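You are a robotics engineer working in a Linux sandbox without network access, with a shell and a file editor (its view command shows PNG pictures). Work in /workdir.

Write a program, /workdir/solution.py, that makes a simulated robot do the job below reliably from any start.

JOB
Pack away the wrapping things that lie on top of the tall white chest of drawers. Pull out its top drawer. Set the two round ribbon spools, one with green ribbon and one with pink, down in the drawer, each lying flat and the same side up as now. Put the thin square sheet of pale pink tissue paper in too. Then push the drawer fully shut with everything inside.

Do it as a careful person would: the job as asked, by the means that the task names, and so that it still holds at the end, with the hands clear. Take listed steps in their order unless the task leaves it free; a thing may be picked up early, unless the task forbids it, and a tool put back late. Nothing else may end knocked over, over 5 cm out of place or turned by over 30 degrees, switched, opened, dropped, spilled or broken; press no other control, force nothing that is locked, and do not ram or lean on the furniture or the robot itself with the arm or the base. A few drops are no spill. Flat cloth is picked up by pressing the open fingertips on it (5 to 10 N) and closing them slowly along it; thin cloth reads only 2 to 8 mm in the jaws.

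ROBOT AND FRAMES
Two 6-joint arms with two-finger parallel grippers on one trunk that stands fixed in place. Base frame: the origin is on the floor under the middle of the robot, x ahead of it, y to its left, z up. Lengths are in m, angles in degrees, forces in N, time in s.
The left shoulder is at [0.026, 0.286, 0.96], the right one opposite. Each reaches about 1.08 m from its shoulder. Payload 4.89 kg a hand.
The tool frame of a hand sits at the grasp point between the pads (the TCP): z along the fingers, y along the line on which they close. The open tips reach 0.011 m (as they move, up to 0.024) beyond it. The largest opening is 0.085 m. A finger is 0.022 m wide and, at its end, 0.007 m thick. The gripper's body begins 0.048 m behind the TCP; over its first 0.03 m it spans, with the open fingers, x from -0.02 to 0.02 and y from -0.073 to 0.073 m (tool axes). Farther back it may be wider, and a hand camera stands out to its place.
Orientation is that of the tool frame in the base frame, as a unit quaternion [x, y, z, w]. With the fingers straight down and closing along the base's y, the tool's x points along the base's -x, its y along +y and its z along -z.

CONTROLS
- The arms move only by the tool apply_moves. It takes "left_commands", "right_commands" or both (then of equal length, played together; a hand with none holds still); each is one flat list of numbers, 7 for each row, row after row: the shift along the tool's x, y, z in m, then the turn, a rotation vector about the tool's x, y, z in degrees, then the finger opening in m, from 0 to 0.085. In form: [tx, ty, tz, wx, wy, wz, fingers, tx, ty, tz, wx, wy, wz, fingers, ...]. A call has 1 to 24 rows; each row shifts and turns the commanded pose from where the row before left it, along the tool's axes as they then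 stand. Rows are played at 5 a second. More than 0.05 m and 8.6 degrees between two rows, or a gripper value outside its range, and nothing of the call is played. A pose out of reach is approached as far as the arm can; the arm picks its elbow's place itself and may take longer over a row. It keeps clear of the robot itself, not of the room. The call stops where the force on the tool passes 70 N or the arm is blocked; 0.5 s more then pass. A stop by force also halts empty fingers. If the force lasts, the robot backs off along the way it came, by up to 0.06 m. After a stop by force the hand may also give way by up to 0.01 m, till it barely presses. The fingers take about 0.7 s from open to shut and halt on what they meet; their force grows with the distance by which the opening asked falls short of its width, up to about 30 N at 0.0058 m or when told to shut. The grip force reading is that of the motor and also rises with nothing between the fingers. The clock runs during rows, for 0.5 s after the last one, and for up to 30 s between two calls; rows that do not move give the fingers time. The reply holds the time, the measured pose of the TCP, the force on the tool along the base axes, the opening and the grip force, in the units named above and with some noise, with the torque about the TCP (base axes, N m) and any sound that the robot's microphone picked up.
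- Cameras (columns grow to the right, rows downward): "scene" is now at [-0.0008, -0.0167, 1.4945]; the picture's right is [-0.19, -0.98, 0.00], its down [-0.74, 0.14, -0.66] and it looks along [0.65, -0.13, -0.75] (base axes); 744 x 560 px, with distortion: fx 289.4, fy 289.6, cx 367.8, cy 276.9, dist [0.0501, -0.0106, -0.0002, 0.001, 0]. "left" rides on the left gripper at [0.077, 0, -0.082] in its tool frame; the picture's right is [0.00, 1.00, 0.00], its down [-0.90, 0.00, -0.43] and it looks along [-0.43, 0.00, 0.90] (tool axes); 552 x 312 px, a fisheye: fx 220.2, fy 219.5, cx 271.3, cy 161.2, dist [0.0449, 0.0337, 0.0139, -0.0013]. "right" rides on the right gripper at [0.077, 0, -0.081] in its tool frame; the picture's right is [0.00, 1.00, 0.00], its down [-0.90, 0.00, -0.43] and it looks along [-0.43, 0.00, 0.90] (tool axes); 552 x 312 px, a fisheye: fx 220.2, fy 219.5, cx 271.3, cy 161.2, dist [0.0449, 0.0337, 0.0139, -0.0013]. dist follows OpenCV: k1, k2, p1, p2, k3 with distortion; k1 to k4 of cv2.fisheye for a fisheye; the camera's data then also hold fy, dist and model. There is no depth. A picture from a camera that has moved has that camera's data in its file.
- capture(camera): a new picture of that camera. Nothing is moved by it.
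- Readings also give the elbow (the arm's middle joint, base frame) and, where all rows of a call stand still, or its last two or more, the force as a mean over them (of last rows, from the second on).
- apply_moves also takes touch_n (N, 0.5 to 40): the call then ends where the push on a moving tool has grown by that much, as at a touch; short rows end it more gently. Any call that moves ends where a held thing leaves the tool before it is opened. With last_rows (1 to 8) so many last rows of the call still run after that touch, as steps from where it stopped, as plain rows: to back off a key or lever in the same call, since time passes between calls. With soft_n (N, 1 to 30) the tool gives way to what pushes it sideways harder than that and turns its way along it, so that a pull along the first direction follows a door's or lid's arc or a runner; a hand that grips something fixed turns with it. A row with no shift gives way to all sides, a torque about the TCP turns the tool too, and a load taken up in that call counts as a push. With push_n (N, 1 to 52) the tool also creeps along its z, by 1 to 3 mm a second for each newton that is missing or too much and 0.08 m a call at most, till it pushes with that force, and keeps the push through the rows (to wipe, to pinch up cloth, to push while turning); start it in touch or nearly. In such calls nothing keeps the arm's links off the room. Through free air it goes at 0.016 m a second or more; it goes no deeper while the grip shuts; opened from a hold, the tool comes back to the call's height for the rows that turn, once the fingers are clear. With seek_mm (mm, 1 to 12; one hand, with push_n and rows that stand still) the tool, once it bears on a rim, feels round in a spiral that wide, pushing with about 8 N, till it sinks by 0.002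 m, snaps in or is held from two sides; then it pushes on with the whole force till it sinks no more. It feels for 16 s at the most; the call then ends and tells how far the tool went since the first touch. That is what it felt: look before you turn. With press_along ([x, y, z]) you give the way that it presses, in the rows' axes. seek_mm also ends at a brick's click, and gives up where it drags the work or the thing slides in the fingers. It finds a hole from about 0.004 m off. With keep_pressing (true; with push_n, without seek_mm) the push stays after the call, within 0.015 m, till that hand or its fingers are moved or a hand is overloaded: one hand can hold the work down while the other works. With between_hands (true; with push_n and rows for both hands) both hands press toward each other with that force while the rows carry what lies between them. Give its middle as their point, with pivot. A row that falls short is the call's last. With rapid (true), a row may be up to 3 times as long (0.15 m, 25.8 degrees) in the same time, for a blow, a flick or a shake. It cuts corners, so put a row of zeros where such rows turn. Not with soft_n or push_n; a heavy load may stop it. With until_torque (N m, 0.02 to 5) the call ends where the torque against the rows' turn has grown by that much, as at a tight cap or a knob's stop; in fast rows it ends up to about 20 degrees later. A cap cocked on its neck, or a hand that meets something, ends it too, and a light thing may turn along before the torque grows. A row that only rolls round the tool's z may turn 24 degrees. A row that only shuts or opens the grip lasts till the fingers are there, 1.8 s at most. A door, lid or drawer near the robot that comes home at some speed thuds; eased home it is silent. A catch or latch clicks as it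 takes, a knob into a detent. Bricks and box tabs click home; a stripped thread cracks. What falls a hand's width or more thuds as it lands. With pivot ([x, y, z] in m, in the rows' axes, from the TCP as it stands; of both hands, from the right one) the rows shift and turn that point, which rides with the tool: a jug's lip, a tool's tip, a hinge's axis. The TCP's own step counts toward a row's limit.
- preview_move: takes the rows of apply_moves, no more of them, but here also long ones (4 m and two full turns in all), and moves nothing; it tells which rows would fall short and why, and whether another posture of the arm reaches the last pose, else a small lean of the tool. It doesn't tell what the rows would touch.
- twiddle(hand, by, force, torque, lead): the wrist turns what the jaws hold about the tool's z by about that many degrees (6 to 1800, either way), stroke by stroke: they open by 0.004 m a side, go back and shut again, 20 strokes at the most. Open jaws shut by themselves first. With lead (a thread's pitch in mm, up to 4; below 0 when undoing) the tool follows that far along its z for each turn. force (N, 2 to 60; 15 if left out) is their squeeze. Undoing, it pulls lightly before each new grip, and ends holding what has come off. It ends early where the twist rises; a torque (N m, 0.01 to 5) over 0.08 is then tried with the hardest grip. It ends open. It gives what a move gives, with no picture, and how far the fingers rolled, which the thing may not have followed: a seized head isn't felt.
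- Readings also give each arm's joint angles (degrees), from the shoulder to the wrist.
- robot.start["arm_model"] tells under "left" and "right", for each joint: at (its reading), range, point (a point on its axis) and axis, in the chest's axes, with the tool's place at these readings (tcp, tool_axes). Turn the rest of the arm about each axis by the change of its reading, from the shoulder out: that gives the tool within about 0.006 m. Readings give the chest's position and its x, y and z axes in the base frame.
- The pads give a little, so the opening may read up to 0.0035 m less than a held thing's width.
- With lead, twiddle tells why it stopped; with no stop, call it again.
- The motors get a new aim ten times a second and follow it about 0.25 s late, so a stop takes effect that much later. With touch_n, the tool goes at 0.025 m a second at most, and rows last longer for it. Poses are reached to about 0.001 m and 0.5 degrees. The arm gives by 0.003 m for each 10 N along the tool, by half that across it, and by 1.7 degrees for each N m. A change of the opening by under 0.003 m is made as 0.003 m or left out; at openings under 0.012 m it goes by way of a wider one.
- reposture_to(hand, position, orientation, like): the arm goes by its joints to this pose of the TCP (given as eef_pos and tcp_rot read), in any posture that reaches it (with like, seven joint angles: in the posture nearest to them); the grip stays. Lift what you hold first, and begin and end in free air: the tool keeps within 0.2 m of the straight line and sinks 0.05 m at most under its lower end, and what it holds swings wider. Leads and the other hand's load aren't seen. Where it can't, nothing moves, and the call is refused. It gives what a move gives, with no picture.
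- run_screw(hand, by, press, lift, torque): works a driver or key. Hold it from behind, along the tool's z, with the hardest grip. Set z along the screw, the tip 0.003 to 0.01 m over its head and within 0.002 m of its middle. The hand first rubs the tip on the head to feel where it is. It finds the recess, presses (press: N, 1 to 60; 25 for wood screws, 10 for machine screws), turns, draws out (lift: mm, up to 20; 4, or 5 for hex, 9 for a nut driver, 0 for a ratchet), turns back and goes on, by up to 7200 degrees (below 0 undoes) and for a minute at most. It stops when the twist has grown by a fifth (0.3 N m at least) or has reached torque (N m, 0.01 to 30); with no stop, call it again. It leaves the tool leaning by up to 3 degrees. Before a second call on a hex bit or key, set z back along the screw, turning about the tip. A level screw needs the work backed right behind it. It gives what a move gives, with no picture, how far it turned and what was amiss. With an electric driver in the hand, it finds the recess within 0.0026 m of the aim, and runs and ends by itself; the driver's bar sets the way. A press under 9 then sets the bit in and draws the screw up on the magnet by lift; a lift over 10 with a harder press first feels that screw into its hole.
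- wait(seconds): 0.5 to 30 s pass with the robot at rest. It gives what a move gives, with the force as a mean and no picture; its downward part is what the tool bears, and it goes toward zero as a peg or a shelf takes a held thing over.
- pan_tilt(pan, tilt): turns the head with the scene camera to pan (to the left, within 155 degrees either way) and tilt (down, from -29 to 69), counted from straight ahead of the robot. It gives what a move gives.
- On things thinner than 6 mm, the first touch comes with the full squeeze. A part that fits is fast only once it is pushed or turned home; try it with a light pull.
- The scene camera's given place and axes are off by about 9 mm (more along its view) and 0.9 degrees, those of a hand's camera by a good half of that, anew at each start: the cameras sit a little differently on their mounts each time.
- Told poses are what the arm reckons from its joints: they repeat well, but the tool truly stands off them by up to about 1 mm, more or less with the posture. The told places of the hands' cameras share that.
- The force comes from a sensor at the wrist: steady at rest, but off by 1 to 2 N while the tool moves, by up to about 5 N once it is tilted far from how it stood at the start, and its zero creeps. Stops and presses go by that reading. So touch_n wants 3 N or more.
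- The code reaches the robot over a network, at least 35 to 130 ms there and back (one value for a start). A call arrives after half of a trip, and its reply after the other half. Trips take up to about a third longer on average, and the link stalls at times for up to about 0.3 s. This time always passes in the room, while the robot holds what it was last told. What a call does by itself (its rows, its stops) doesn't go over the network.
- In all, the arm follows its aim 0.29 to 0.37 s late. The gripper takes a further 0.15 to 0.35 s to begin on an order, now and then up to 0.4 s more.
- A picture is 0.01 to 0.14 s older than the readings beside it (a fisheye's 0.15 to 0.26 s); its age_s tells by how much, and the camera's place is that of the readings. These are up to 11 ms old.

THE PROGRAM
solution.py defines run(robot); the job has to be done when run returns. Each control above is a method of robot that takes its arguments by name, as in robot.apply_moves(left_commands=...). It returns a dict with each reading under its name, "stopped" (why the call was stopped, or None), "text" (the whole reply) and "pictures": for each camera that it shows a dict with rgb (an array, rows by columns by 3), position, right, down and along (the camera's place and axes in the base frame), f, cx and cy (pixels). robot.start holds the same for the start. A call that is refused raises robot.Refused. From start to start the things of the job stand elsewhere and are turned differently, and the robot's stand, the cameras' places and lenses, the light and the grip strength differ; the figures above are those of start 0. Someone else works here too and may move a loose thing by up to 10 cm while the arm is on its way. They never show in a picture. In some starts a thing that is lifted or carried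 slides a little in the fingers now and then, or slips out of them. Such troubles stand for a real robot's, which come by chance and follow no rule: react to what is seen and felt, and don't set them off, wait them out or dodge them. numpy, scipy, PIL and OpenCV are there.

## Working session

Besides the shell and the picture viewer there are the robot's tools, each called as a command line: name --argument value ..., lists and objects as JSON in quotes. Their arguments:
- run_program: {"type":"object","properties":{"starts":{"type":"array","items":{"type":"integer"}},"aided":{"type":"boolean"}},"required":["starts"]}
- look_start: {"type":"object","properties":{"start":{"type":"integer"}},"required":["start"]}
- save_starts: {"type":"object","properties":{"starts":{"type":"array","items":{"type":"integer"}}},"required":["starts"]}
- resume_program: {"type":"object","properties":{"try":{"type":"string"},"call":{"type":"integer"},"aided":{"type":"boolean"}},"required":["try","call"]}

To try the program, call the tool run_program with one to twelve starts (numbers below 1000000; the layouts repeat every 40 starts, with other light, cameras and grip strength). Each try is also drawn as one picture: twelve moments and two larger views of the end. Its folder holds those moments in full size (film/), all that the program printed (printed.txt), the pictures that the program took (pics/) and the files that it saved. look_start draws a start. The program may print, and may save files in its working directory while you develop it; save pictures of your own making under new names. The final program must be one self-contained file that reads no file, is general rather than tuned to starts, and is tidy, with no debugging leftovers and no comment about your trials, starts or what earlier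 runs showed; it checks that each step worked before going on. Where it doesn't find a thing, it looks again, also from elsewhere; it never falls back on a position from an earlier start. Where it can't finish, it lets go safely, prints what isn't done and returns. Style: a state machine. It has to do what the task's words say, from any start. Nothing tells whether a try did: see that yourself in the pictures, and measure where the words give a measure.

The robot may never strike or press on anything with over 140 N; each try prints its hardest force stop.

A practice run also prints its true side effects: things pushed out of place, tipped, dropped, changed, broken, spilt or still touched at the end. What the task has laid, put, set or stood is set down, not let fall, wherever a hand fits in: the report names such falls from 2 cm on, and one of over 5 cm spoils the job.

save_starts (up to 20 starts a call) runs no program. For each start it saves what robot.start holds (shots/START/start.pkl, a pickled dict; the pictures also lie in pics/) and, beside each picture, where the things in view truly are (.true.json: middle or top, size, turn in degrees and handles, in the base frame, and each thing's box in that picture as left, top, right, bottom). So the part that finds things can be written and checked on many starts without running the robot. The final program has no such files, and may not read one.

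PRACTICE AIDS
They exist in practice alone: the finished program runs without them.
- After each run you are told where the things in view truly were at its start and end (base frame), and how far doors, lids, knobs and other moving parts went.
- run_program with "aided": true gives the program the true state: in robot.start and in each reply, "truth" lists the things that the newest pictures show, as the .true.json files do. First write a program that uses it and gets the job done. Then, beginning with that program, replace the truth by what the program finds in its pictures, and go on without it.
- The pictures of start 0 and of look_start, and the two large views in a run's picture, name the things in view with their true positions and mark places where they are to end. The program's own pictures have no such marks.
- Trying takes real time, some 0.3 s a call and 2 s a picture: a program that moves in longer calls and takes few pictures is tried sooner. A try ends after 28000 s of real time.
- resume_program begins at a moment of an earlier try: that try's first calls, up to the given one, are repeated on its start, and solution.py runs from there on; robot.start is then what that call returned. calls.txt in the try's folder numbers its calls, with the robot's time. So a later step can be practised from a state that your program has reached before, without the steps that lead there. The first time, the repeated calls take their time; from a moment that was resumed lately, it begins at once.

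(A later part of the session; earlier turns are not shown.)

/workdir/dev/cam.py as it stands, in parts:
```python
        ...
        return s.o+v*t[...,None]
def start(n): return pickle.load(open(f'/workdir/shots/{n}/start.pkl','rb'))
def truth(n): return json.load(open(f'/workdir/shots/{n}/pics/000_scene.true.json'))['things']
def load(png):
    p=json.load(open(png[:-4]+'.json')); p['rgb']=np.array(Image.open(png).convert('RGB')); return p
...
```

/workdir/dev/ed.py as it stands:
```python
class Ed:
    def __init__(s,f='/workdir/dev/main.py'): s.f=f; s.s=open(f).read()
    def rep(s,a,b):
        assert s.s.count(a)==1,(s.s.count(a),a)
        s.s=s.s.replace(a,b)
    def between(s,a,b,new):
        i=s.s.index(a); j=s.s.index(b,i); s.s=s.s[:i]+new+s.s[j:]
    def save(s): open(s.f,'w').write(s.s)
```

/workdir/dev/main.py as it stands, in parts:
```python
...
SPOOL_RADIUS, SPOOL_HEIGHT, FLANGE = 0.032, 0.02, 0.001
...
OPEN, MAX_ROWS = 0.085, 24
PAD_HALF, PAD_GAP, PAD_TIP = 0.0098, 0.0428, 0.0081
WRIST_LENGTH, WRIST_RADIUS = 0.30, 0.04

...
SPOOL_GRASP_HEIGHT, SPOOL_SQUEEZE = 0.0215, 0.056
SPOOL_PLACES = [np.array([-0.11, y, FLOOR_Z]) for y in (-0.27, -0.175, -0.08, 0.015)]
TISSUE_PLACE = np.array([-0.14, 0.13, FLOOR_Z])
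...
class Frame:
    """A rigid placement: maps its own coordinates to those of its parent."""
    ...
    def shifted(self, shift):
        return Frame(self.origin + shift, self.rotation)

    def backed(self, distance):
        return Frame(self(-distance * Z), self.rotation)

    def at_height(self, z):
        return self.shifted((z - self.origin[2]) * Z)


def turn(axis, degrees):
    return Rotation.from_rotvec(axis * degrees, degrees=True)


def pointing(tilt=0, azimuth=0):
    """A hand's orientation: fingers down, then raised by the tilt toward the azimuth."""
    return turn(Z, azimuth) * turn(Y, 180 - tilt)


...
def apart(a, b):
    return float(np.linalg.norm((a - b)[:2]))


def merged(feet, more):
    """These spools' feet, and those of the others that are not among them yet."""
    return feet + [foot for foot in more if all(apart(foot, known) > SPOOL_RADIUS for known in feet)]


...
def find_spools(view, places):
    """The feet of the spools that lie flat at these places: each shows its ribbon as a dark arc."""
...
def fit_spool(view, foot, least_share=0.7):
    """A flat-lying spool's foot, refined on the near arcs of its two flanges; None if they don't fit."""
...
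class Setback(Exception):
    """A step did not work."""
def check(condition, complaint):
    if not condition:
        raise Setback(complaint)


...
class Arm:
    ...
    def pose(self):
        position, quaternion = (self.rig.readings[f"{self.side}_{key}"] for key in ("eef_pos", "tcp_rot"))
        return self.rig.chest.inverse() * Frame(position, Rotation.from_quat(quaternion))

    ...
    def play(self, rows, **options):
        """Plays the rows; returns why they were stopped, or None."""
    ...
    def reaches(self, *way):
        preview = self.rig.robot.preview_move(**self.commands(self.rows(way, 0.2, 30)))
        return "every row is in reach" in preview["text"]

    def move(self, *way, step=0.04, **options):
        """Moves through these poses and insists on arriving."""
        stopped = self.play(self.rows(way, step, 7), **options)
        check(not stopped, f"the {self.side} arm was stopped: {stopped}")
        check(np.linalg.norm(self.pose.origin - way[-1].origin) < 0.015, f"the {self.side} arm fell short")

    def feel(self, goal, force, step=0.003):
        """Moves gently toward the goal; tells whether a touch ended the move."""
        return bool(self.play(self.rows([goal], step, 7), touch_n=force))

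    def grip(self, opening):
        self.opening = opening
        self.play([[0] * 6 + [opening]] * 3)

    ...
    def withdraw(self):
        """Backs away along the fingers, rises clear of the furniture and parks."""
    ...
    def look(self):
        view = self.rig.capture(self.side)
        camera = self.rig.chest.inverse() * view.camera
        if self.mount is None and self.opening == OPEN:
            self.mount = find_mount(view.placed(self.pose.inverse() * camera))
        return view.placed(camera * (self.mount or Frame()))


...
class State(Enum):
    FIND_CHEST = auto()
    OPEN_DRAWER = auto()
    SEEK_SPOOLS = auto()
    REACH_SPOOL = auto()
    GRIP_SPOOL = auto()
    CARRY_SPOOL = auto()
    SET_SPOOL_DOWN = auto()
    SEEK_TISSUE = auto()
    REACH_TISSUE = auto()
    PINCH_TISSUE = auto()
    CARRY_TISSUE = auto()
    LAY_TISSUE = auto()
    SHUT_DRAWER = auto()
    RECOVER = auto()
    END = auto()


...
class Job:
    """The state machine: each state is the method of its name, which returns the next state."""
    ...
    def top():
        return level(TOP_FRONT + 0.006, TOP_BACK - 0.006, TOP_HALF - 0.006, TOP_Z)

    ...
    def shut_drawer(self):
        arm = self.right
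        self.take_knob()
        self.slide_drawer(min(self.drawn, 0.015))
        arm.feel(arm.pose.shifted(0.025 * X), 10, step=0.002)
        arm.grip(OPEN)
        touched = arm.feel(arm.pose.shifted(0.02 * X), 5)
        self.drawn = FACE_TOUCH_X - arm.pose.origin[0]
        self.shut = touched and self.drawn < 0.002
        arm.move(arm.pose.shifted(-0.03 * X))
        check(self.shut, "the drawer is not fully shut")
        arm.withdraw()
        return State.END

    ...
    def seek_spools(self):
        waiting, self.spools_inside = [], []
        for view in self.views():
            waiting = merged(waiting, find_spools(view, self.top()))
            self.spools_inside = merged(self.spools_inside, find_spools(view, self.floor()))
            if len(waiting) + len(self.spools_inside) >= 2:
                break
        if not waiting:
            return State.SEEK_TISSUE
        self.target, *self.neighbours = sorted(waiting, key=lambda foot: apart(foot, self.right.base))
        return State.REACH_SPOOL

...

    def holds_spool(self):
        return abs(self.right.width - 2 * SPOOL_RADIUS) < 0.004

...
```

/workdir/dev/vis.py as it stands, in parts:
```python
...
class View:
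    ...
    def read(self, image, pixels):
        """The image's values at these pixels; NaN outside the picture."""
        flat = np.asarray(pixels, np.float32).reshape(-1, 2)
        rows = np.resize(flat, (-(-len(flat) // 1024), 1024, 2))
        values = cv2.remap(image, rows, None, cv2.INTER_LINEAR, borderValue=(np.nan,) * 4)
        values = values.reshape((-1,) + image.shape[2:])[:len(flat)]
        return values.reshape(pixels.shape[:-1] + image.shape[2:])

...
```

run_program --starts '[54,58,59,40,41,42,43,44,45,46,47,48]'

```text
start 54: the program ran to its end; ended at 170 s after 92 calls; force stops 0; side effects: none; picture: runs/010_start54/film.png
truly, at the start (base frame, m): top craft chest drawer middle [0.803, 0.03, 0.81], slid to 0.0 (shut 0.0, open 0.343); spool of green ribbon middle [0.904, -0.173, 0.96], turned -16.0 degrees; spool of pink ribbon middle [0.813, -0.275, 0.96], turned 158.0 degrees; pink tissue paper middle [0.8, 0.17, 0.95], its own corners [[0.665, 0.284, 0.95], [0.686, 0.035, 0.95], [0.935, 0.056, 0.95], [0.914, 0.305, 0.95]], 100% lying open
truly, at the end (base frame, m): top craft chest drawer middle [0.803, 0.03, 0.81], slid to 0.0 (shut 0.0, open 0.343); spool of green ribbon middle [0.867, -0.146, 0.779], turned -104.0 degrees; spool of pink ribbon middle [0.865, -0.241, 0.779], turned 68.0 degrees; pink tissue paper middle [0.859, 0.17, 0.78], its own corners [[0.817, 0.044, 0.77], [0.907, 0.098, 0.771], [0.916, 0.265, 0.775], [0.789, 0.211, 0.77]], 39% lying open
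truly, parts that move: top craft chest drawer slides from 0 (shut) to 343 (open) mm: 0 at the start, 0 to 318.5 on the way, 0 at the end; second craft chest drawer slides from 0 (shut) to 343 (open) mm: 0 at the start, 0 to 0 on the way, 0 at the end
SHUT_DRAWER: the drawer is not fully shut
Done.
empty [0.0, 0.0, 0.0]

start 58: the program ran to its end; ended at 144 s after 75 calls; force stops 0; side effects: none; picture: runs/010_start58/film.png
truly, at the start (base frame, m): top craft chest drawer middle [0.853, -0.02, 0.81], slid to 0.0 (shut 0.0, open 0.343); spool of green ribbon middle [0.934, -0.129, 0.96], turned 66.0 degrees; spool of pink ribbon middle [0.728, -0.246, 0.96], turned -20.0 degrees; pink tissue paper middle [0.85, 0.12, 0.95], its own corners [[0.715, 0.233, 0.95], [0.736, -0.016, 0.95], [0.985, 0.006, 0.95], [0.964, 0.255, 0.95]], 100% lying open
truly, at the end (base frame, m): top craft chest drawer middle [0.853, -0.02, 0.81], slid to -0.0 (shut 0.0, open 0.343); spool of pink ribbon middle [0.914, -0.29, 0.779], turned -114.0 degrees; pink tissue paper middle [0.875, 0.119, 0.781], its own corners [[0.814, 0.031, 0.773], [0.957, 0.078, 0.777], [0.904, 0.239, 0.771], [0.872, 0.173, 0.772]], 41% lying open
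truly, parts that move: top craft chest drawer slides from 0 (shut) to 343 (open) mm: 0 at the start, 0 to 317.2 on the way, -0 at the end; second craft chest drawer slides from 0 (shut) to 343 (open) mm: 0 at the start, 0 to 0 on the way, 0 at the end
Done.
empty [0.0, 0.0, 0.0]

start 59: the program ran to its end; ended at 149 s after 75 calls; force stops 0; side effects: none; picture: runs/010_start59/film.png
truly, at the start (base frame, m): top craft chest drawer middle [0.853, 0.08, 0.81], slid to 0.0 (shut 0.0, open 0.343); spool of green ribbon middle [0.963, -0.101, 0.96], turned -26.0 degrees; spool of pink ribbon middle [0.754, -0.068, 0.96], turned 89.0 degrees; pink tissue paper middle [0.85, 0.22, 0.95], its own corners [[0.715, 0.334, 0.95], [0.736, 0.085, 0.95], [0.985, 0.106, 0.95], [0.964, 0.355, 0.95]], 100% lying open
truly, at the end (base frame, m): top craft chest drawer middle [0.853, 0.08, 0.81], slid to 0.0 (shut 0.0, open 0.343); spool of pink ribbon middle [0.915, -0.191, 0.779], turned -20.0 degrees; pink tissue paper middle [0.89, 0.214, 0.782], its own corners [[0.811, 0.103, 0.773], [0.92, 0.16, 0.77], [0.952, 0.298, 0.771], [0.814, 0.246, 0.775]], 48% lying open
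truly, parts that move: top craft chest drawer slides from 0 (shut) to 343 (open) mm: 0 at the start, 0 to 317.8 on the way, 0 at the end; second craft chest drawer slides from 0 (shut) to 343 (open) mm: 0 at the start, 0 to 0 on the way, 0 at the end
Done.
empty [0.0, 0.0, 0.0]

start 40: the program ran to its end; ended at 144 s after 75 calls; force stops 0; side effects: none; picture: runs/010_start40/film.png
truly, at the start (base frame, m): top craft chest drawer middle [0.853, -0.02, 0.81], slid to 0.0 (shut 0.0, open 0.343); spool of green ribbon middle [0.872, -0.163, 0.96], turned 19.0 degrees; spool of pink ribbon middle [0.981, -0.291, 0.96], turned 140.0 degrees; pink tissue paper middle [0.85, 0.12, 0.95], its own corners [[0.715, 0.233, 0.95], [0.736, -0.016, 0.95], [0.985, 0.006, 0.95], [0.964, 0.255, 0.95]], 100% lying open
truly, at the end (base frame, m): top craft chest drawer middle [0.853, -0.02, 0.81], slid to 0.0 (shut 0.0, open 0.343); spool of green ribbon middle [0.915, -0.291, 0.779], turned -76.0 degrees; pink tissue paper middle [0.903, 0.116, 0.779], its own corners [[0.886, -0.021, 0.781], [0.948, 0.073, 0.777], [0.947, 0.228, 0.77], [0.846, 0.184, 0.779]], 40% lying open
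truly, parts that move: top craft chest drawer slides from 0 (shut) to 343 (open) mm: 0 at the start, 0 to 317 on the way, 0 at the end; second craft chest drawer slides from 0 (shut) to 343 (open) mm: 0 at the start, 0 to 0 on the way, 0 at the end
Done.
empty [0.0, 0.0, 0.0]

start 41: the program ran to its end; ended at 150 s after 74 calls; force stops 0; side effects: none; picture: runs/010_start41/film.png
truly, at the start (base frame, m): top craft chest drawer middle [0.853, 0.08, 0.81], slid to 0.0 (shut 0.0, open 0.343); spool of green ribbon middle [0.867, -0.113, 0.96], turned -37.0 degrees; spool of pink ribbon middle [0.931, -0.237, 0.96], turned -172.0 degrees; pink tissue paper middle [0.85, 0.22, 0.95], its own corners [[0.715, 0.333, 0.95], [0.736, 0.084, 0.95], [0.985, 0.106, 0.95], [0.964, 0.355, 0.95]], 100% lying open
truly, at the end (base frame, m): top craft chest drawer middle [0.853, 0.08, 0.81], slid to 0.0 (shut 0.0, open 0.343); pink tissue paper middle [0.89, 0.21, 0.781], its own corners [[0.865, 0.141, 0.77], [0.909, 0.153, 0.772], [0.97, 0.327, 0.776], [0.851, 0.253, 0.771]], 40% lying open
truly, parts that move: top craft chest drawer slides from 0 (shut) to 343 (open) mm: 0 at the start, 0 to 316.8 on the way, 0 at the end; second craft chest drawer slides from 0 (shut) to 343 (open) mm: 0 at the start, 0 to 0 on the way, 0 at the end
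CARRY_SPOOL: the right arm was stopped: stopped in row 22 (right hand): the held thing left the tool; the commanded pose is now the measured one
Done.
empty [0.0, 0.0, 0.0]

start 42: the program ran to its end; ended at 147 s after 76 calls; force stops 0; side effects: none; picture: runs/010_start42/film.png
truly, at the start (base frame, m): top craft chest drawer middle [0.903, 0.08, 0.81], slid to 0.0 (shut 0.0, open 0.343); spool of green ribbon middle [1.009, -0.151, 0.96], turned 120.0 degrees; spool of pink ribbon middle [0.888, 0.002, 0.96], turned 16.0 degrees; pink tissue paper middle [0.9, 0.22, 0.95], its own corners [[0.765, 0.333, 0.95], [0.786, 0.084, 0.95], [1.035, 0.106, 0.95], [1.014, 0.355, 0.95]], 100% lying open
truly, at the end (base frame, m): top craft chest drawer middle [0.903, 0.08, 0.81], slid to -0.0 (shut 0.0, open 0.343); pink tissue paper middle [0.939, 0.208, 0.781], its own corners [[0.961, 0.153, 0.77], [0.915, 0.178, 0.777], [0.979, 0.221, 0.782], [0.891, 0.287, 0.774]], 32% lying open
truly, parts that move: top craft chest drawer slides from 0 (shut) to 343 (open) mm: 0 at the start, 0 to 317.6 on the way, -0 at the end; second craft chest drawer slides from 0 (shut) to 343 (open) mm: 0 at the start, 0 to 0 on the way, 0 at the end
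Done.
empty [0.0, 0.0, 0.0]

start 43: the program ran to its end; ended at 144 s after 75 calls; force stops 0; side effects: none; picture: runs/010_start43/film.png
truly, at the start (base frame, m): top craft chest drawer middle [0.803, 0.03, 0.81], slid to 0.0 (shut 0.0, open 0.343); spool of green ribbon middle [0.765, -0.281, 0.96], turned -90.0 degrees; spool of pink ribbon middle [0.88, -0.057, 0.96], turned 26.0 degrees; pink tissue paper middle [0.8, 0.17, 0.95], its own corners [[0.665, 0.284, 0.95], [0.686, 0.035, 0.95], [0.935, 0.056, 0.95], [0.914, 0.305, 0.95]], 100% lying open
truly, at the end (base frame, m): top craft chest drawer middle [0.803, 0.03, 0.81], slid to 0.0 (shut 0.0, open 0.343); spool of green ribbon middle [0.863, -0.241, 0.779], turned 178.0 degrees; pink tissue paper middle [0.844, 0.155, 0.78], its own corners [[0.813, 0.011, 0.77], [0.891, 0.115, 0.77], [0.91, 0.206, 0.773], [0.784, 0.22, 0.772]], 51% lying open
truly, parts that move: top craft chest drawer slides from 0 (shut) to 343 (open) mm: 0 at the start, 0 to 316.4 on the way, 0 at the end; second craft chest drawer slides from 0 (shut) to 343 (open) mm: 0 at the start, 0 to 0 on the way, 0 at the end
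Done.
empty [0.0, 0.0, 0.0]

start 44: the program ran to its end; ended at 142 s after 75 calls; force stops 0; side effects: none; picture: runs/010_start44/film.png
truly, at the start (base frame, m): top craft chest drawer middle [0.853, 0.03, 0.81], slid to 0.0 (shut 0.0, open 0.343); spool of green ribbon middle [0.903, -0.134, 0.96], turned 126.0 degrees; spool of pink ribbon middle [0.934, -0.307, 0.96], turned 26.0 degrees; pink tissue paper middle [0.85, 0.17, 0.95], its own corners [[0.715, 0.283, 0.95], [0.736, 0.034, 0.95], [0.985, 0.056, 0.95], [0.964, 0.305, 0.95]], 100% lying open
truly, at the end (base frame, m): top craft chest drawer middle [0.853, 0.03, 0.81], slid to 0.0 (shut 0.0, open 0.343); spool of pink ribbon middle [0.914, -0.242, 0.779], turned -61.0 degrees; pink tissue paper middle [0.911, 0.165, 0.781], its own corners [[0.906, 0.029, 0.77], [0.937, 0.12, 0.77], [0.902, 0.218, 0.77], [0.88, 0.23, 0.77]], 31% lying open
truly, parts that move: top craft chest drawer slides from 0 (shut) to 343 (open) mm: 0 at the start, 0 to 317.2 on the way, 0 at the end; second craft chest drawer slides from 0 (shut) to 343 (open) mm: 0 at the start, 0 to 0 on the way, 0 at the end
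Done.
empty [0.0, 0.0, 0.0]

start 45: the program ran to its end; ended at 145 s after 83 calls; force stops 0; side effects: none; picture: runs/010_start45/film.png
truly, at the start (base frame, m): top craft chest drawer middle [0.903, -0.02, 0.81], slid to 0.0 (shut 0.0, open 0.343); spool of green ribbon middle [0.849, -0.368, 0.96], turned -38.0 degrees; spool of pink ribbon middle [0.986, -0.337, 0.96], turned 105.0 degrees; pink tissue paper middle [0.9, 0.12, 0.95], its own corners [[0.765, 0.233, 0.95], [0.786, -0.016, 0.95], [1.035, 0.006, 0.95], [1.014, 0.255, 0.95]], 100% lying open
truly, at the end (base frame, m): top craft chest drawer middle [0.903, -0.02, 0.81], slid to 0.0 (shut 0.0, open 0.343); spool of green ribbon middle [0.963, -0.292, 0.779], turned -122.0 degrees; pink tissue paper middle [0.944, 0.111, 0.781], its own corners [[0.863, -0.001, 0.77], [1.004, 0.051, 0.77], [0.995, 0.202, 0.773], [0.86, 0.157, 0.793]], 46% lying open
truly, parts that move: top craft chest drawer slides from 0 (shut) to 343 (open) mm: 0 at the start, 0 to 317.5 on the way, 0 at the end; second craft chest drawer slides from 0 (shut) to 343 (open) mm: 0 at the start, 0 to 0 on the way, 0 at the end
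Done.
empty [0.0, 0.0, 0.0]

start 46: the program ran to its end; ended at 158 s after 84 calls; force stops 0; side effects: none; picture: runs/010_start46/film.png
truly, at the start (base frame, m): top craft chest drawer middle [0.903, -0.02, 0.81], slid to 0.0 (shut 0.0, open 0.343); spool of green ribbon middle [0.969, -0.149, 0.96], turned 16.0 degrees; spool of pink ribbon middle [0.919, -0.35, 0.96], turned 126.0 degrees; pink tissue paper middle [0.9, 0.12, 0.95], its own corners [[0.765, 0.233, 0.95], [0.786, -0.016, 0.95], [1.035, 0.006, 0.95], [1.014, 0.255, 0.95]], 100% lying open
truly, at the end (base frame, m): top craft chest drawer middle [0.903, -0.02, 0.81], slid to 0.0 (shut 0.0, open 0.343); spool of pink ribbon middle [0.965, -0.29, 0.779], turned 42.0 degrees; pink tissue paper middle [0.955, 0.116, 0.779], its own corners [[0.854, 0.068, 0.773], [0.977, 0.053, 0.77], [1.041, 0.207, 0.77], [0.895, 0.149, 0.775]], 42% lying open
truly, parts that move: top craft chest drawer slides from 0 (shut) to 343 (open) mm: 0 at the start, 0 to 316.8 on the way, 0 at the end; second craft chest drawer slides from 0 (shut) to 343 (open) mm: 0 at the start, 0 to 0 on the way, 0 at the end
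Done.
empty [0.0, 0.0, 0.0]

start 47: the program ran to its end; ended at 152 s after 75 calls; force stops 0; side effects: none; picture: runs/010_start47/film.png
truly, at the start (base frame, m): top craft chest drawer middle [0.853, 0.08, 0.81], slid to 0.0 (shut 0.0, open 0.343); spool of green ribbon middle [0.786, 0.019, 0.96], turned -10.0 degrees; spool of pink ribbon middle [0.93, -0.1, 0.96], turned 165.0 degrees; pink tissue paper middle [0.85, 0.22, 0.95], its own corners [[0.715, 0.333, 0.95], [0.736, 0.084, 0.95], [0.985, 0.106, 0.95], [0.964, 0.355, 0.95]], 100% lying open
truly, at the end (base frame, m): top craft chest drawer middle [0.853, 0.08, 0.81], slid to 0.0 (shut 0.0, open 0.343); spool of green ribbon middle [0.913, -0.189, 0.779], turned -128.0 degrees; spool of pink ribbon middle [0.913, -0.095, 0.779], turned 66.0 degrees; pink tissue paper middle [0.915, 0.226, 0.781], its own corners [[0.951, 0.106, 0.771], [0.908, 0.183, 0.77], [0.923, 0.317, 0.773], [0.881, 0.273, 0.77]], 31% lying open
truly, parts that move: top craft chest drawer slides from 0 (shut) to 343 (open) mm: 0 at the start, 0 to 316.6 on the way, 0 at the end; second craft chest drawer slides from 0 (shut) to 343 (open) mm: 0 at the start, 0 to 0 on the way, 0 at the end
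Done.
empty [0.0, 0.0, 0.0]

start 48: the program ran to its end; ended at 166 s after 96 calls; force stops 0; side effects: none; picture: runs/010_start48/film.png
truly, at the start (base frame, m): top craft chest drawer middle [0.803, 0.03, 0.81], slid to 0.0 (shut 0.0, open 0.343); spool of green ribbon middle [0.826, -0.034, 0.96], turned 101.0 degrees; spool of pink ribbon middle [0.746, -0.316, 0.96], turned -117.0 degrees; pink tissue paper middle [0.8, 0.17, 0.95], its own corners [[0.665, 0.284, 0.95], [0.686, 0.035, 0.95], [0.935, 0.056, 0.95], [0.914, 0.305, 0.95]], 100% lying open
truly, at the end (base frame, m): top craft chest drawer middle [0.803, 0.03, 0.81], slid to 0.0 (shut 0.0, open 0.343); spool of green ribbon middle [0.865, -0.146, 0.779], turned -5.0 degrees; spool of pink ribbon middle [0.866, -0.24, 0.779], turned 140.0 degrees; pink tissue paper middle [0.839, 0.169, 0.781], its own corners [[0.745, 0.065, 0.774], [0.872, 0.109, 0.77], [0.907, 0.214, 0.773], [0.769, 0.222, 0.781]], 48% lying open
truly, parts that move: top craft chest drawer slides from 0 (shut) to 343 (open) mm: 0 at the start, 0 to 318.2 on the way, 0 at the end; second craft chest drawer slides from 0 (shut) to 343 (open) mm: 0 at the start, 0 to 0 on the way, 0 at the end
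CARRY_SPOOL: the right arm was stopped: stopped in row 1 (right hand): the held thing left the tool; the commanded pose is now the measured one
Done.
empty [0.0, 0.0, 0.0]
```

```bash
cd /workdir/runs; ls 010_start41 010_start41/film; echo; grep -A26 "SHUT_DRAWER" 010_start54/say.txt | cut -c1-170 | head -32; echo; grep -B12 -A8 "left the tool" 010_start41/say.txt | cut -c1-170; echo;  grep -B12 -A22 "left the tool" 010_start48/say.txt | cut -c1-170; for s in 45 46; do echo $s; grep "==" 010_start$s/say.txt | cut -c1-80 | grep SPOOL; done
```

```text
010_start41:
calls.txt
film
film.png
log.json
pics
printed.txt
say.txt
solution.py

010_start41/film:
00_0s.png
01_10s.png
02_28s.png
03_45s.png
04_52s.png
05_68s.png
06_78s.png
07_85s.png
08_102s.png
09_116s.png
10_138s.png
11_150s.png

== 123.9 SHUT_DRAWER target None drawn 0.3199 inside [[-0.1075, -0.2711, 0.769], [-0.1058, -0.1761, 0.769]]
   127.3 right 13  [-0.3694, -0.1806, 0.8738] w 0.0851 F [1.0, 0.3, 0.5]  
   128.5 right 2  [-0.3401, -0.1983, 0.8371] w 0.0851 F [0.5, -0.6, 0.9]  
   130.8 right 3  [-0.3404, -0.1981, 0.837] w 0.0339 F [0.5, -1.2, 0.4]  
   134.7 right 16 {'soft_n': 8} [-0.0347, -0.1987, 0.8369] w 0.0344 F [1.6, 0.4, 0.3]  
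   137.3 right 13 {'touch_n': 10} [-0.0228, -0.1986, 0.8371] w 0.0344 F [-0.8, -1.8, 0.7] stopped in row 10 (right hand): the force on the tool changed by as much as was 
   139.4 right 3  [-0.0227, -0.1979, 0.8377] w 0.0851 F [1.0, -0.7, 0.4]  
   140.8 right 7 {'touch_n': 5} [-0.0175, -0.1976, 0.8381] w 0.0851 F [0.0, -0.5, 0.5] stopped in row 4 (right hand): the force on the tool changed by as much as was aske
   141.7 right 1  [-0.0474, -0.1977, 0.8376] w 0.0851 F [1.0, -0.8, 0.4]  
== 141.7 RECOVER target None drawn 0.0022 inside [[-0.1075, -0.2711, 0.769], [-0.1058, -0.1761, 0.769]]
   143.8 right 7  [-0.0759, -0.1838, 1.0507] w 0.0851 F [1.1, -0.4, 0.0]  
   146.3 right 9  [-0.2585, -0.3888, 1.2188] w 0.0851 F [-0.1, 0.4, -0.2]  
== 146.3 SHUT_DRAWER target None drawn 0.0022 inside [[-0.1075, -0.2711, 0.769], [-0.1058, -0.1761, 0.769]]
   149.8 right 14  [-0.052, -0.1829, 0.873] w 0.0851 F [0.7, -0.5, 0.8]  
   150.9 right 2  [-0.0231, -0.1985, 0.8365] w 0.0851 F [0.7, -0.1, 0.9]  
   153.6 right 3  [-0.0231, -0.1989, 0.8364] w 0.0339 F [0.5, 0.6, 0.5]  
   154.5 right 1 {'soft_n': 8} [-0.023, -0.1989, 0.8364] w 0.0339 F [0.9, 0.7, 0.8]  
   155.8 right 13 {'touch_n': 10} [-0.0229, -0.1989, 0.8363] w 0.0339 F [-0.3, -0.8, 1.0] stopped in row 3 (right hand): the force on the tool changed by as much as was a
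   157.9 right 3  [-0.0229, -0.1989, 0.8364] w 0.0851 F [0.5, -0.1, 0.7]  
   159.5 right 7 {'touch_n': 5} [-0.0152, -0.1988, 0.8359] w 0.0851 F [0.3, -0.3, 0.7] stopped in row 5 (right hand): the force on the tool changed by as much as was aske
   160.4 right 1  [-0.0453, -0.1984, 0.837] w 0.0851 F [0.5, -0.1, 0.8]  
   162.5 right 7  [-0.073, -0.1809, 1.0499] w 0.0851 F [1.0, -0.1, 0.3]  
   165.2 right 9  [-0.2577, -0.3893, 1.2193] w 0.0851 F [-0.7, 0.6, 0.7]  
   167.3 left 3  [-0.2543, 0.3694, 1.2204] w 0.0 F [-0.3, 0.4, 0.2]  
   168.6 left 3  [-0.2543, 0.3694, 1.2204] w 0.0 F [-0.1, 0.2, 0.0]  
   169.9 left 3  [-0.2543, 0.3694, 1.2204] w 0.0 F [0.0, 0.2, 0.1]  

   picture 3 scene
== 28.1 REACH_SPOOL target [0.1629, -0.1929, 0.95] drawn 0.3186 inside []
   31.9 right 13  [0.1046, -0.2097, 1.0716] w 0.0853 F [0.2, 0.3, -0.2]  
   picture 4 right
   33.1 right 2  [0.1366, -0.1965, 1.0158] w 0.0853 F [0.3, 0.9, 0.3]  
   picture 5 right
   36.0 right 6 {'touch_n': 5} [0.1592, -0.1888, 0.9712] w 0.0853 F [0.3, 0.9, -0.2]  
   picture 6 right
== 36.0 GRIP_SPOOL target [0.1592, -0.1889, 0.95] drawn 0.3186 inside []
   38.6 right 3  [0.1591, -0.1889, 0.9721] w 0.064 F [1.0, 0.2, 2.6]  
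== 38.6 CARRY_SPOOL target [0.1592, -0.1889, 0.95] drawn 0.3186 inside []
   39.7 right 2  [0.1594, -0.1888, 1.0029] w 0.064 F [0.5, 0.4, -0.8]  
   44.6 right 22  [-0.1107, -0.2691, 0.8169] w 0.0568 F [0.1, -0.3, 1.4] stopped in row 22 (right hand): the held thing left the tool; the commanded pose is now the measu
== 44.6 RECOVER target [0.1592, -0.1889, 0.95] drawn 0.3186 inside []
   46.5 right 3  [-0.1106, -0.269, 0.8168] w 0.0848 F [0.0, -0.6, 1.4]  
   48.6 right 7  [-0.1131, -0.244, 1.0509] w 0.0848 F [-0.3, -0.5, 0.5]  
   51.9 right 13  [-0.3053, -0.4381, 1.2206] w 0.0848 F [-0.2, 0.3, -0.3]  
== 51.9 SEEK_SPOOLS target [0.1592, -0.1889, 0.95] drawn 0.3186 inside []
   picture 7 scene
== 51.9 REACH_SPOOL target [0.2277, -0.3175, 0.95] drawn 0.3186 inside [[-0.1105, -0.2701, 0.769]]
   55.5 right 13  [0.1682, -0.3266, 1.0747] w 0.0848 F [-0.1, 0.9, 0.5]  

   picture 6 right
== 33.4 REACH_SPOOL target [0.1356, -0.2769, 0.95] drawn 0.3199 inside []
   35.0 right 3  [0.0765, -0.2848, 1.0757] w 0.0852 F [-0.7, -0.9, -0.2]  
   picture 7 right
   36.3 right 2  [0.111, -0.2796, 1.015] w 0.0852 F [-1.1, -0.6, -0.4]  
   picture 8 right
   39.2 right 6 {'touch_n': 5} [0.1356, -0.2766, 0.9714] w 0.0852 F [-0.8, -0.6, 0.2]  
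   picture 9 right
== 39.2 GRIP_SPOOL target [0.1359, -0.2764, 0.95] drawn 0.3199 inside []
   41.9 right 3  [0.1356, -0.2767, 0.9716] w 0.064 F [-0.6, -0.6, 0.5]  
== 41.9 CARRY_SPOOL target [0.1359, -0.2764, 0.95] drawn 0.3199 inside []
   43.0 right 2  [0.1354, -0.2767, 1.0035] w 0.0632 F [0.1, -0.9, 0.3]  
   43.6 right 21  [0.1314, -0.2763, 1.0037] w 0.0564 F [-1.5, -0.4, 0.6] stopped in row 1 (right hand): the held thing left the tool; the commanded pose is now the measur
== 43.6 RECOVER target [0.1359, -0.2764, 0.95] drawn 0.3199 inside []
   45.2 right 3  [0.1316, -0.2765, 1.0034] w 0.0852 F [-0.9, -0.5, 0.1]  
   46.5 right 3  [0.1065, -0.2794, 1.0501] w 0.0852 F [-0.1, -0.4, 0.2]  
   49.4 right 11  [-0.2586, -0.3889, 1.2201] w 0.0852 F [-0.1, 0.0, -0.1]  
== 49.4 SEEK_SPOOLS target [0.1359, -0.2764, 0.95] drawn 0.3199 inside []
   picture 10 scene
== 49.4 REACH_SPOOL target [0.1394, -0.2736, 0.95] drawn 0.3199 inside []
   52.4 right 10  [0.0796, -0.2819, 1.0735] w 0.0852 F [-0.6, -0.2, 0.1]  
   picture 11 right
   53.7 right 2  [0.1112, -0.2823, 1.0144] w 0.0852 F [-1.0, -0.6, -0.8]  
   picture 12 right
   56.5 right 5 {'touch_n': 5} [0.1349, -0.2775, 0.9718] w 0.0852 F [0.0, -0.4, -0.1]  
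   picture 13 right
== 56.5 GRIP_SPOOL target [0.1349, -0.2777, 0.95] drawn 0.3199 inside []
   58.6 right 3  [0.1349, -0.2775, 0.9717] w 0.0632 F [0.2, -0.3, -0.1]  
== 58.6 CARRY_SPOOL target [0.1349, -0.2777, 0.95] drawn 0.3199 inside []
   59.7 right 2  [0.1351, -0.2774, 1.0035] w 0.0632 F [-0.7, -0.5, -0.9]  
   64.6 right 21  [-0.11, -0.2708, 0.8154] w 0.0632 F [0.3, -0.8, 0.2]  
== 64.6 SET_SPOOL_DOWN target [0.1349, -0.2777, 0.95] drawn 0.3199 inside []
   67.4 right 13 {'touch_n': 3.5} [-0.1094, -0.2709, 0.7913] w 0.0632 F [0.2, -1.2, 0.8] stopped in row 11 (right hand): the force on the tool changed by as much as was a
   69.1 right 3  [-0.1094, -0.2709, 0.7913] w 0.0852 F [-0.2, -1.5, 0.3]  
   71.4 right 8  [-0.1113, -0.2455, 1.0502] w 0.0852 F [0.1, -1.4, -0.9]  
45
== 27.1 SEEK_SPOOLS target None drawn 0.3192 inside []
== 27.1 REACH_SPOOL target [0.095, -0.3484, 0.95] drawn 0.3192 inside []
== 34.4 GRIP_SPOOL target [0.0912, -0.3461, 0.95] drawn 0.3192 inside []
== 36.7 CARRY_SPOOL target [0.0912, -0.3461, 0.95] drawn 0.3192 inside []
== 42.4 SET_SPOOL_DOWN target [0.0912, -0.3461, 0.95] drawn 0.3192 inside []
== 52.4 SEEK_SPOOLS target [0.0912, -0.3461, 0.95] drawn 0.3192 inside []
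== 52.4 REACH_SPOOL target [0.233, -0.3176, 0.95] drawn 0.3192 inside [[-0.1077,
== 58.8 REACH_SPOOL target [0.2899, -0.2682, 0.95] drawn 0.3192 inside [[-0.1077
== 64.2 GRIP_SPOOL target [0.2886, -0.2682, 0.95] drawn 0.3192 inside [[-0.1077,
== 66.7 CARRY_SPOOL target [0.2886, -0.2682, 0.95] drawn 0.3192 inside [[-0.1077
== 72.6 SET_SPOOL_DOWN target [0.2886, -0.2682, 0.95] drawn 0.3192 inside [[-0.1
== 82.7 SEEK_SPOOLS target [0.2886, -0.2682, 0.95] drawn 0.3192 inside [[-0.1077
46
== 29.4 SEEK_SPOOLS target None drawn 0.3188 inside []
== 29.4 REACH_SPOOL target [0.1655, -0.3299, 0.95] drawn 0.3188 inside []
== 37.7 GRIP_SPOOL target [0.1614, -0.3309, 0.95] drawn 0.3188 inside []
== 40.4 CARRY_SPOOL target [0.1614, -0.3309, 0.95] drawn 0.3188 inside []
== 46.4 SET_SPOOL_DOWN target [0.1614, -0.3309, 0.95] drawn 0.3188 inside []
== 57.0 SEEK_SPOOLS target [0.1614, -0.3309, 0.95] drawn 0.3188 inside []
== 57.0 REACH_SPOOL target [0.2156, -0.1289, 0.95] drawn 0.3188 inside [[-0.1055
== 64.2 REACH_SPOOL target [0.2727, -0.1113, 0.95] drawn 0.3188 inside [[-0.1055
== 70.5 GRIP_SPOOL target [0.2708, -0.1119, 0.95] drawn 0.3188 inside [[-0.1055,
== 73.2 CARRY_SPOOL target [0.2708, -0.1119, 0.95] drawn 0.3188 inside [[-0.1055
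== 79.4 SET_SPOOL_DOWN target [0.2708, -0.1119, 0.95] drawn 0.3188 inside [[-0.1
== 90.0 SEEK_SPOOLS target [0.2708, -0.1119, 0.95] drawn 0.3188 inside [[-0.1055
```

```bash
cd /workdir/dev; python3 - <<'E'
from ed import Ed
e=Ed()
e.rep("self.shut = touched and self.drawn < 0.002","self.shut = touched and self.drawn < 0.003")
e.rep("    REACH_SPOOL = auto()\n","    REACH_SPOOL = auto()\n    DRAW_SPOOL_NEAR = auto()\n")
e.rep("WRIST_LENGTH,","SHUT_TIP = np.array([0.011, 0.0, 0.024])\nWRIST_LENGTH,")
e.between("        if not waiting:\n","    def holds_spool",'''        return self.aim_at_nearest(waiting) if waiting else State.SEEK_TISSUE

    def aim_at_nearest(self, feet):
        self.target, *self.neighbours = sorted(feet, key=lambda foot: apart(foot, self.right.base))
        return State.REACH_SPOOL

    def plan_grasp(self):
        """The least turned and tilted grasp in reach that keeps clear of the other spool, or None."""
        arm = self.right
        for swing in (0, -20, 20, -40, 40, -60):
            for tilt in (30, 35, 40, 45):
                grasp = Frame(self.target + SPOOL_GRASP_HEIGHT * Z,
                              pointing(tilt, arm.bearing(self.target) - 5 + swing))
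                crowded = any(apart(finger, other) < SPOOL_RADIUS + 0.016
                              for finger in grasp([0.048 * Y, -0.048 * Y]) for other in self.neighbours)
                if not crowded and arm.reaches(grasp.backed(0.12), grasp.shifted(0.006 * X + 0.03 * Z)):
                    self.spool_tilt = tilt
                    return grasp
        return None

    def sight_spool(self):
        """Finds the target with the hand's camera; tells how far it lies from where it was last seen."""
        seen = sorted(find_spools(self.right.look(), self.top()), key=lambda foot: apart(foot, self.target))
        check(seen, "the spool is not in sight of the hand")
        shift = apart(seen[0], self.target)
        self.target, *self.neighbours = merged(seen, self.neighbours)[:2]
        return shift

    def reach_spool(self):
        """Closes in on the spool look by look, and begins anew where it has been moved."""
        arm = self.right
        grasp = self.plan_grasp()
        if grasp is None:
            return State.DRAW_SPOOL_NEAR
        for back, leeway in ((0.12, 0.02), (0.05, 0.005)):
            arm.move(grasp.backed(back))
            if self.sight_spool() > leeway:
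                return self.aim_anew(grasp)
            grasp = Frame(self.target + SPOOL_GRASP_HEIGHT * Z, grasp.rotation)
        arm.feel(grasp, 5, step=0.01)
        foot = fit_spool(arm.look(), self.target, 0.55)
        if arm.pose.origin[2] > grasp.origin[2] + 0.004 or foot is None or apart(foot, self.target) > 0.006:
            return self.aim_anew(grasp)
        return State.GRIP_SPOOL

    def aim_anew(self, grasp):
        self.right.move(grasp.backed(0.12))
        self.sight_spool()
        return self.aim_at_nearest([self.target, *self.neighbours])

    def draw_spool_near(self):
        """Drags a spool that is too far off for a grasp nearer, with the shut fingertips on its top."""
        arm = self.right
        bearing = arm.bearing(self.target)
        nearer = turn(Z, bearing).apply(-X)
        contact = self.target + SPOOL_HEIGHT * Z + 0.018 * nearer
        press = Frame(contact, pointing(50, bearing - 5)) * Frame(-SHUT_TIP)
        way = press.backed(0.12), press.shifted(0.012 * Z)
        check(arm.reaches(*way), "the spool is out of reach")
        arm.grip(0.0)
        arm.move(*way)
        check(arm.feel(press.shifted(-0.008 * Z), 3.5), "the spool was not felt")
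        down = press.rotation.inv().apply(-Z).tolist()
        arm.move(arm.pose.shifted(0.07 * nearer), step=0.006, push_n=4, press_along=down)
        arm.withdraw()
        return State.SEEK_SPOOLS

''')
e.save()
E
cat > stage.py <<'E'


_SC = SCENARIOS
_used = set()
def _sc(job):
    return _SC.get('%.4f' % job.rig.robot.start['left_eef_pos'][0], {})
def _once(job, key):
    if key in _sc(job) and key not in _used:
        _used.add(key); return True
_plan, _cs, _ct = Job.plan_grasp, Job.carry_spool, Job.carry_tissue
def _plan2(self):
    if _once(self, 'drag'): return None
    if not self.neighbours and _once(self, 'far'):
        arm = self.right; b = arm.bearing(self.target); away = turn(Z, b).apply(X)
        d = _sc(self)['far'] - apart(self.target, arm.base)
        press = Frame(self.target + SPOOL_HEIGHT * Z - 0.02 * away, pointing(50, b - 5)) * Frame(-SHUT_TIP)
        arm.grip(0.); arm.move(press.backed(0.12), press.shifted(0.012 * Z)); arm.feel(press.shifted(-0.008 * Z), 3.5)
        arm.play(arm.rows([arm.pose.shifted(d * away)], .006, 7), push_n=4, press_along=press.rotation.inv().apply(-Z).tolist())
        raise Setback('staged far')
    g = _plan(self)
    print('plan dist %.3f' % apart(self.target, self.right.base), None if g is None else self.spool_tilt)
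    return g
def _part(arm, way, x, step):
    rows = arm.rows(way, step, 7); p = arm.pose
    for r in rows:
        q = p * Frame(r[:3], Rotation.from_rotvec(r[3:6], degrees=True))
        if q.origin[0] < x:
            k = (p.origin[0] - x) / (p.origin[0] - q.origin[0])
            return p * Frame(k * np.array(r[:3]), Rotation.from_rotvec(k * np.array(r[3:6]), degrees=True))
        p = q
def _cs2(self):
    if _once(self, 'spool'):
        arm = self.right; lifted = arm.pose.shifted(0.032 * Z); arm.move(lifted)
        over = Frame(SPOOL_PLACES[0], pointing(self.spool_tilt, -85)).at_height(lifted.origin[2])
        arm.move(_part(arm, [over], _sc(self)['spool'], .03)); arm.grip(OPEN)
        raise Setback('staged slip')
    return _cs(self)
def _ct2(self):
    if _once(self, 'tissue'):
        arm = self.left
        over = Frame(TISSUE_PLACE, pointing(0, 90)).at_height(1.12)
        edge = arm.pose.shifted((0.014 - arm.pose.origin[0]) * X).at_height(1.12)
        x = _sc(self)['tissue']
        if x < .014: arm.move(edge, step=.025)
        arm.move(_part(arm, [edge, over], x, .025), step=.025); arm.grip(0.03)
        raise Setback('staged slip')
    return _ct(self)
Job.plan_grasp, Job.carry_spool, Job.carry_tissue = _plan2, _cs2, _ct2
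E
cat > build.py <<'E'
import sys,pickle,ast
s=open('/workdir/dev/main.py').read()+open('/workdir/dev/hook.py').read()
if len(sys.argv)>1:
    sc=ast.literal_eval(sys.argv[1])
    d={'%.4f'%pickle.load(open(f'/workdir/shots/{n}/start.pkl','rb'))['left_eef_pos'][0]:v for n,v in sc.items()}
    assert len(d)==len(sc)
    s+=open('/workdir/dev/stage.py').read().replace('SCENARIOS',repr(d))
open('/workdir/solution.py','w').write(s)
E
python3 build.py "{40:{'drag':1,'tissue':0.09},42:{'far':1.07,'tissue':0.04},49:{'far':1.04,'tissue':0.015},43:{'spool':-0.016,'tissue':-0.005},44:{'spool':-0.026,'tissue':-0.025},47:{'spool':-0.036,'tissue':-0.05},55:{'spool':-0.07,'tissue':-0.08},56:{'spool':-0.008,'tissue':-0.13}}"; cd ..; python3 -c "import solution"
```

```text
(no output)
```

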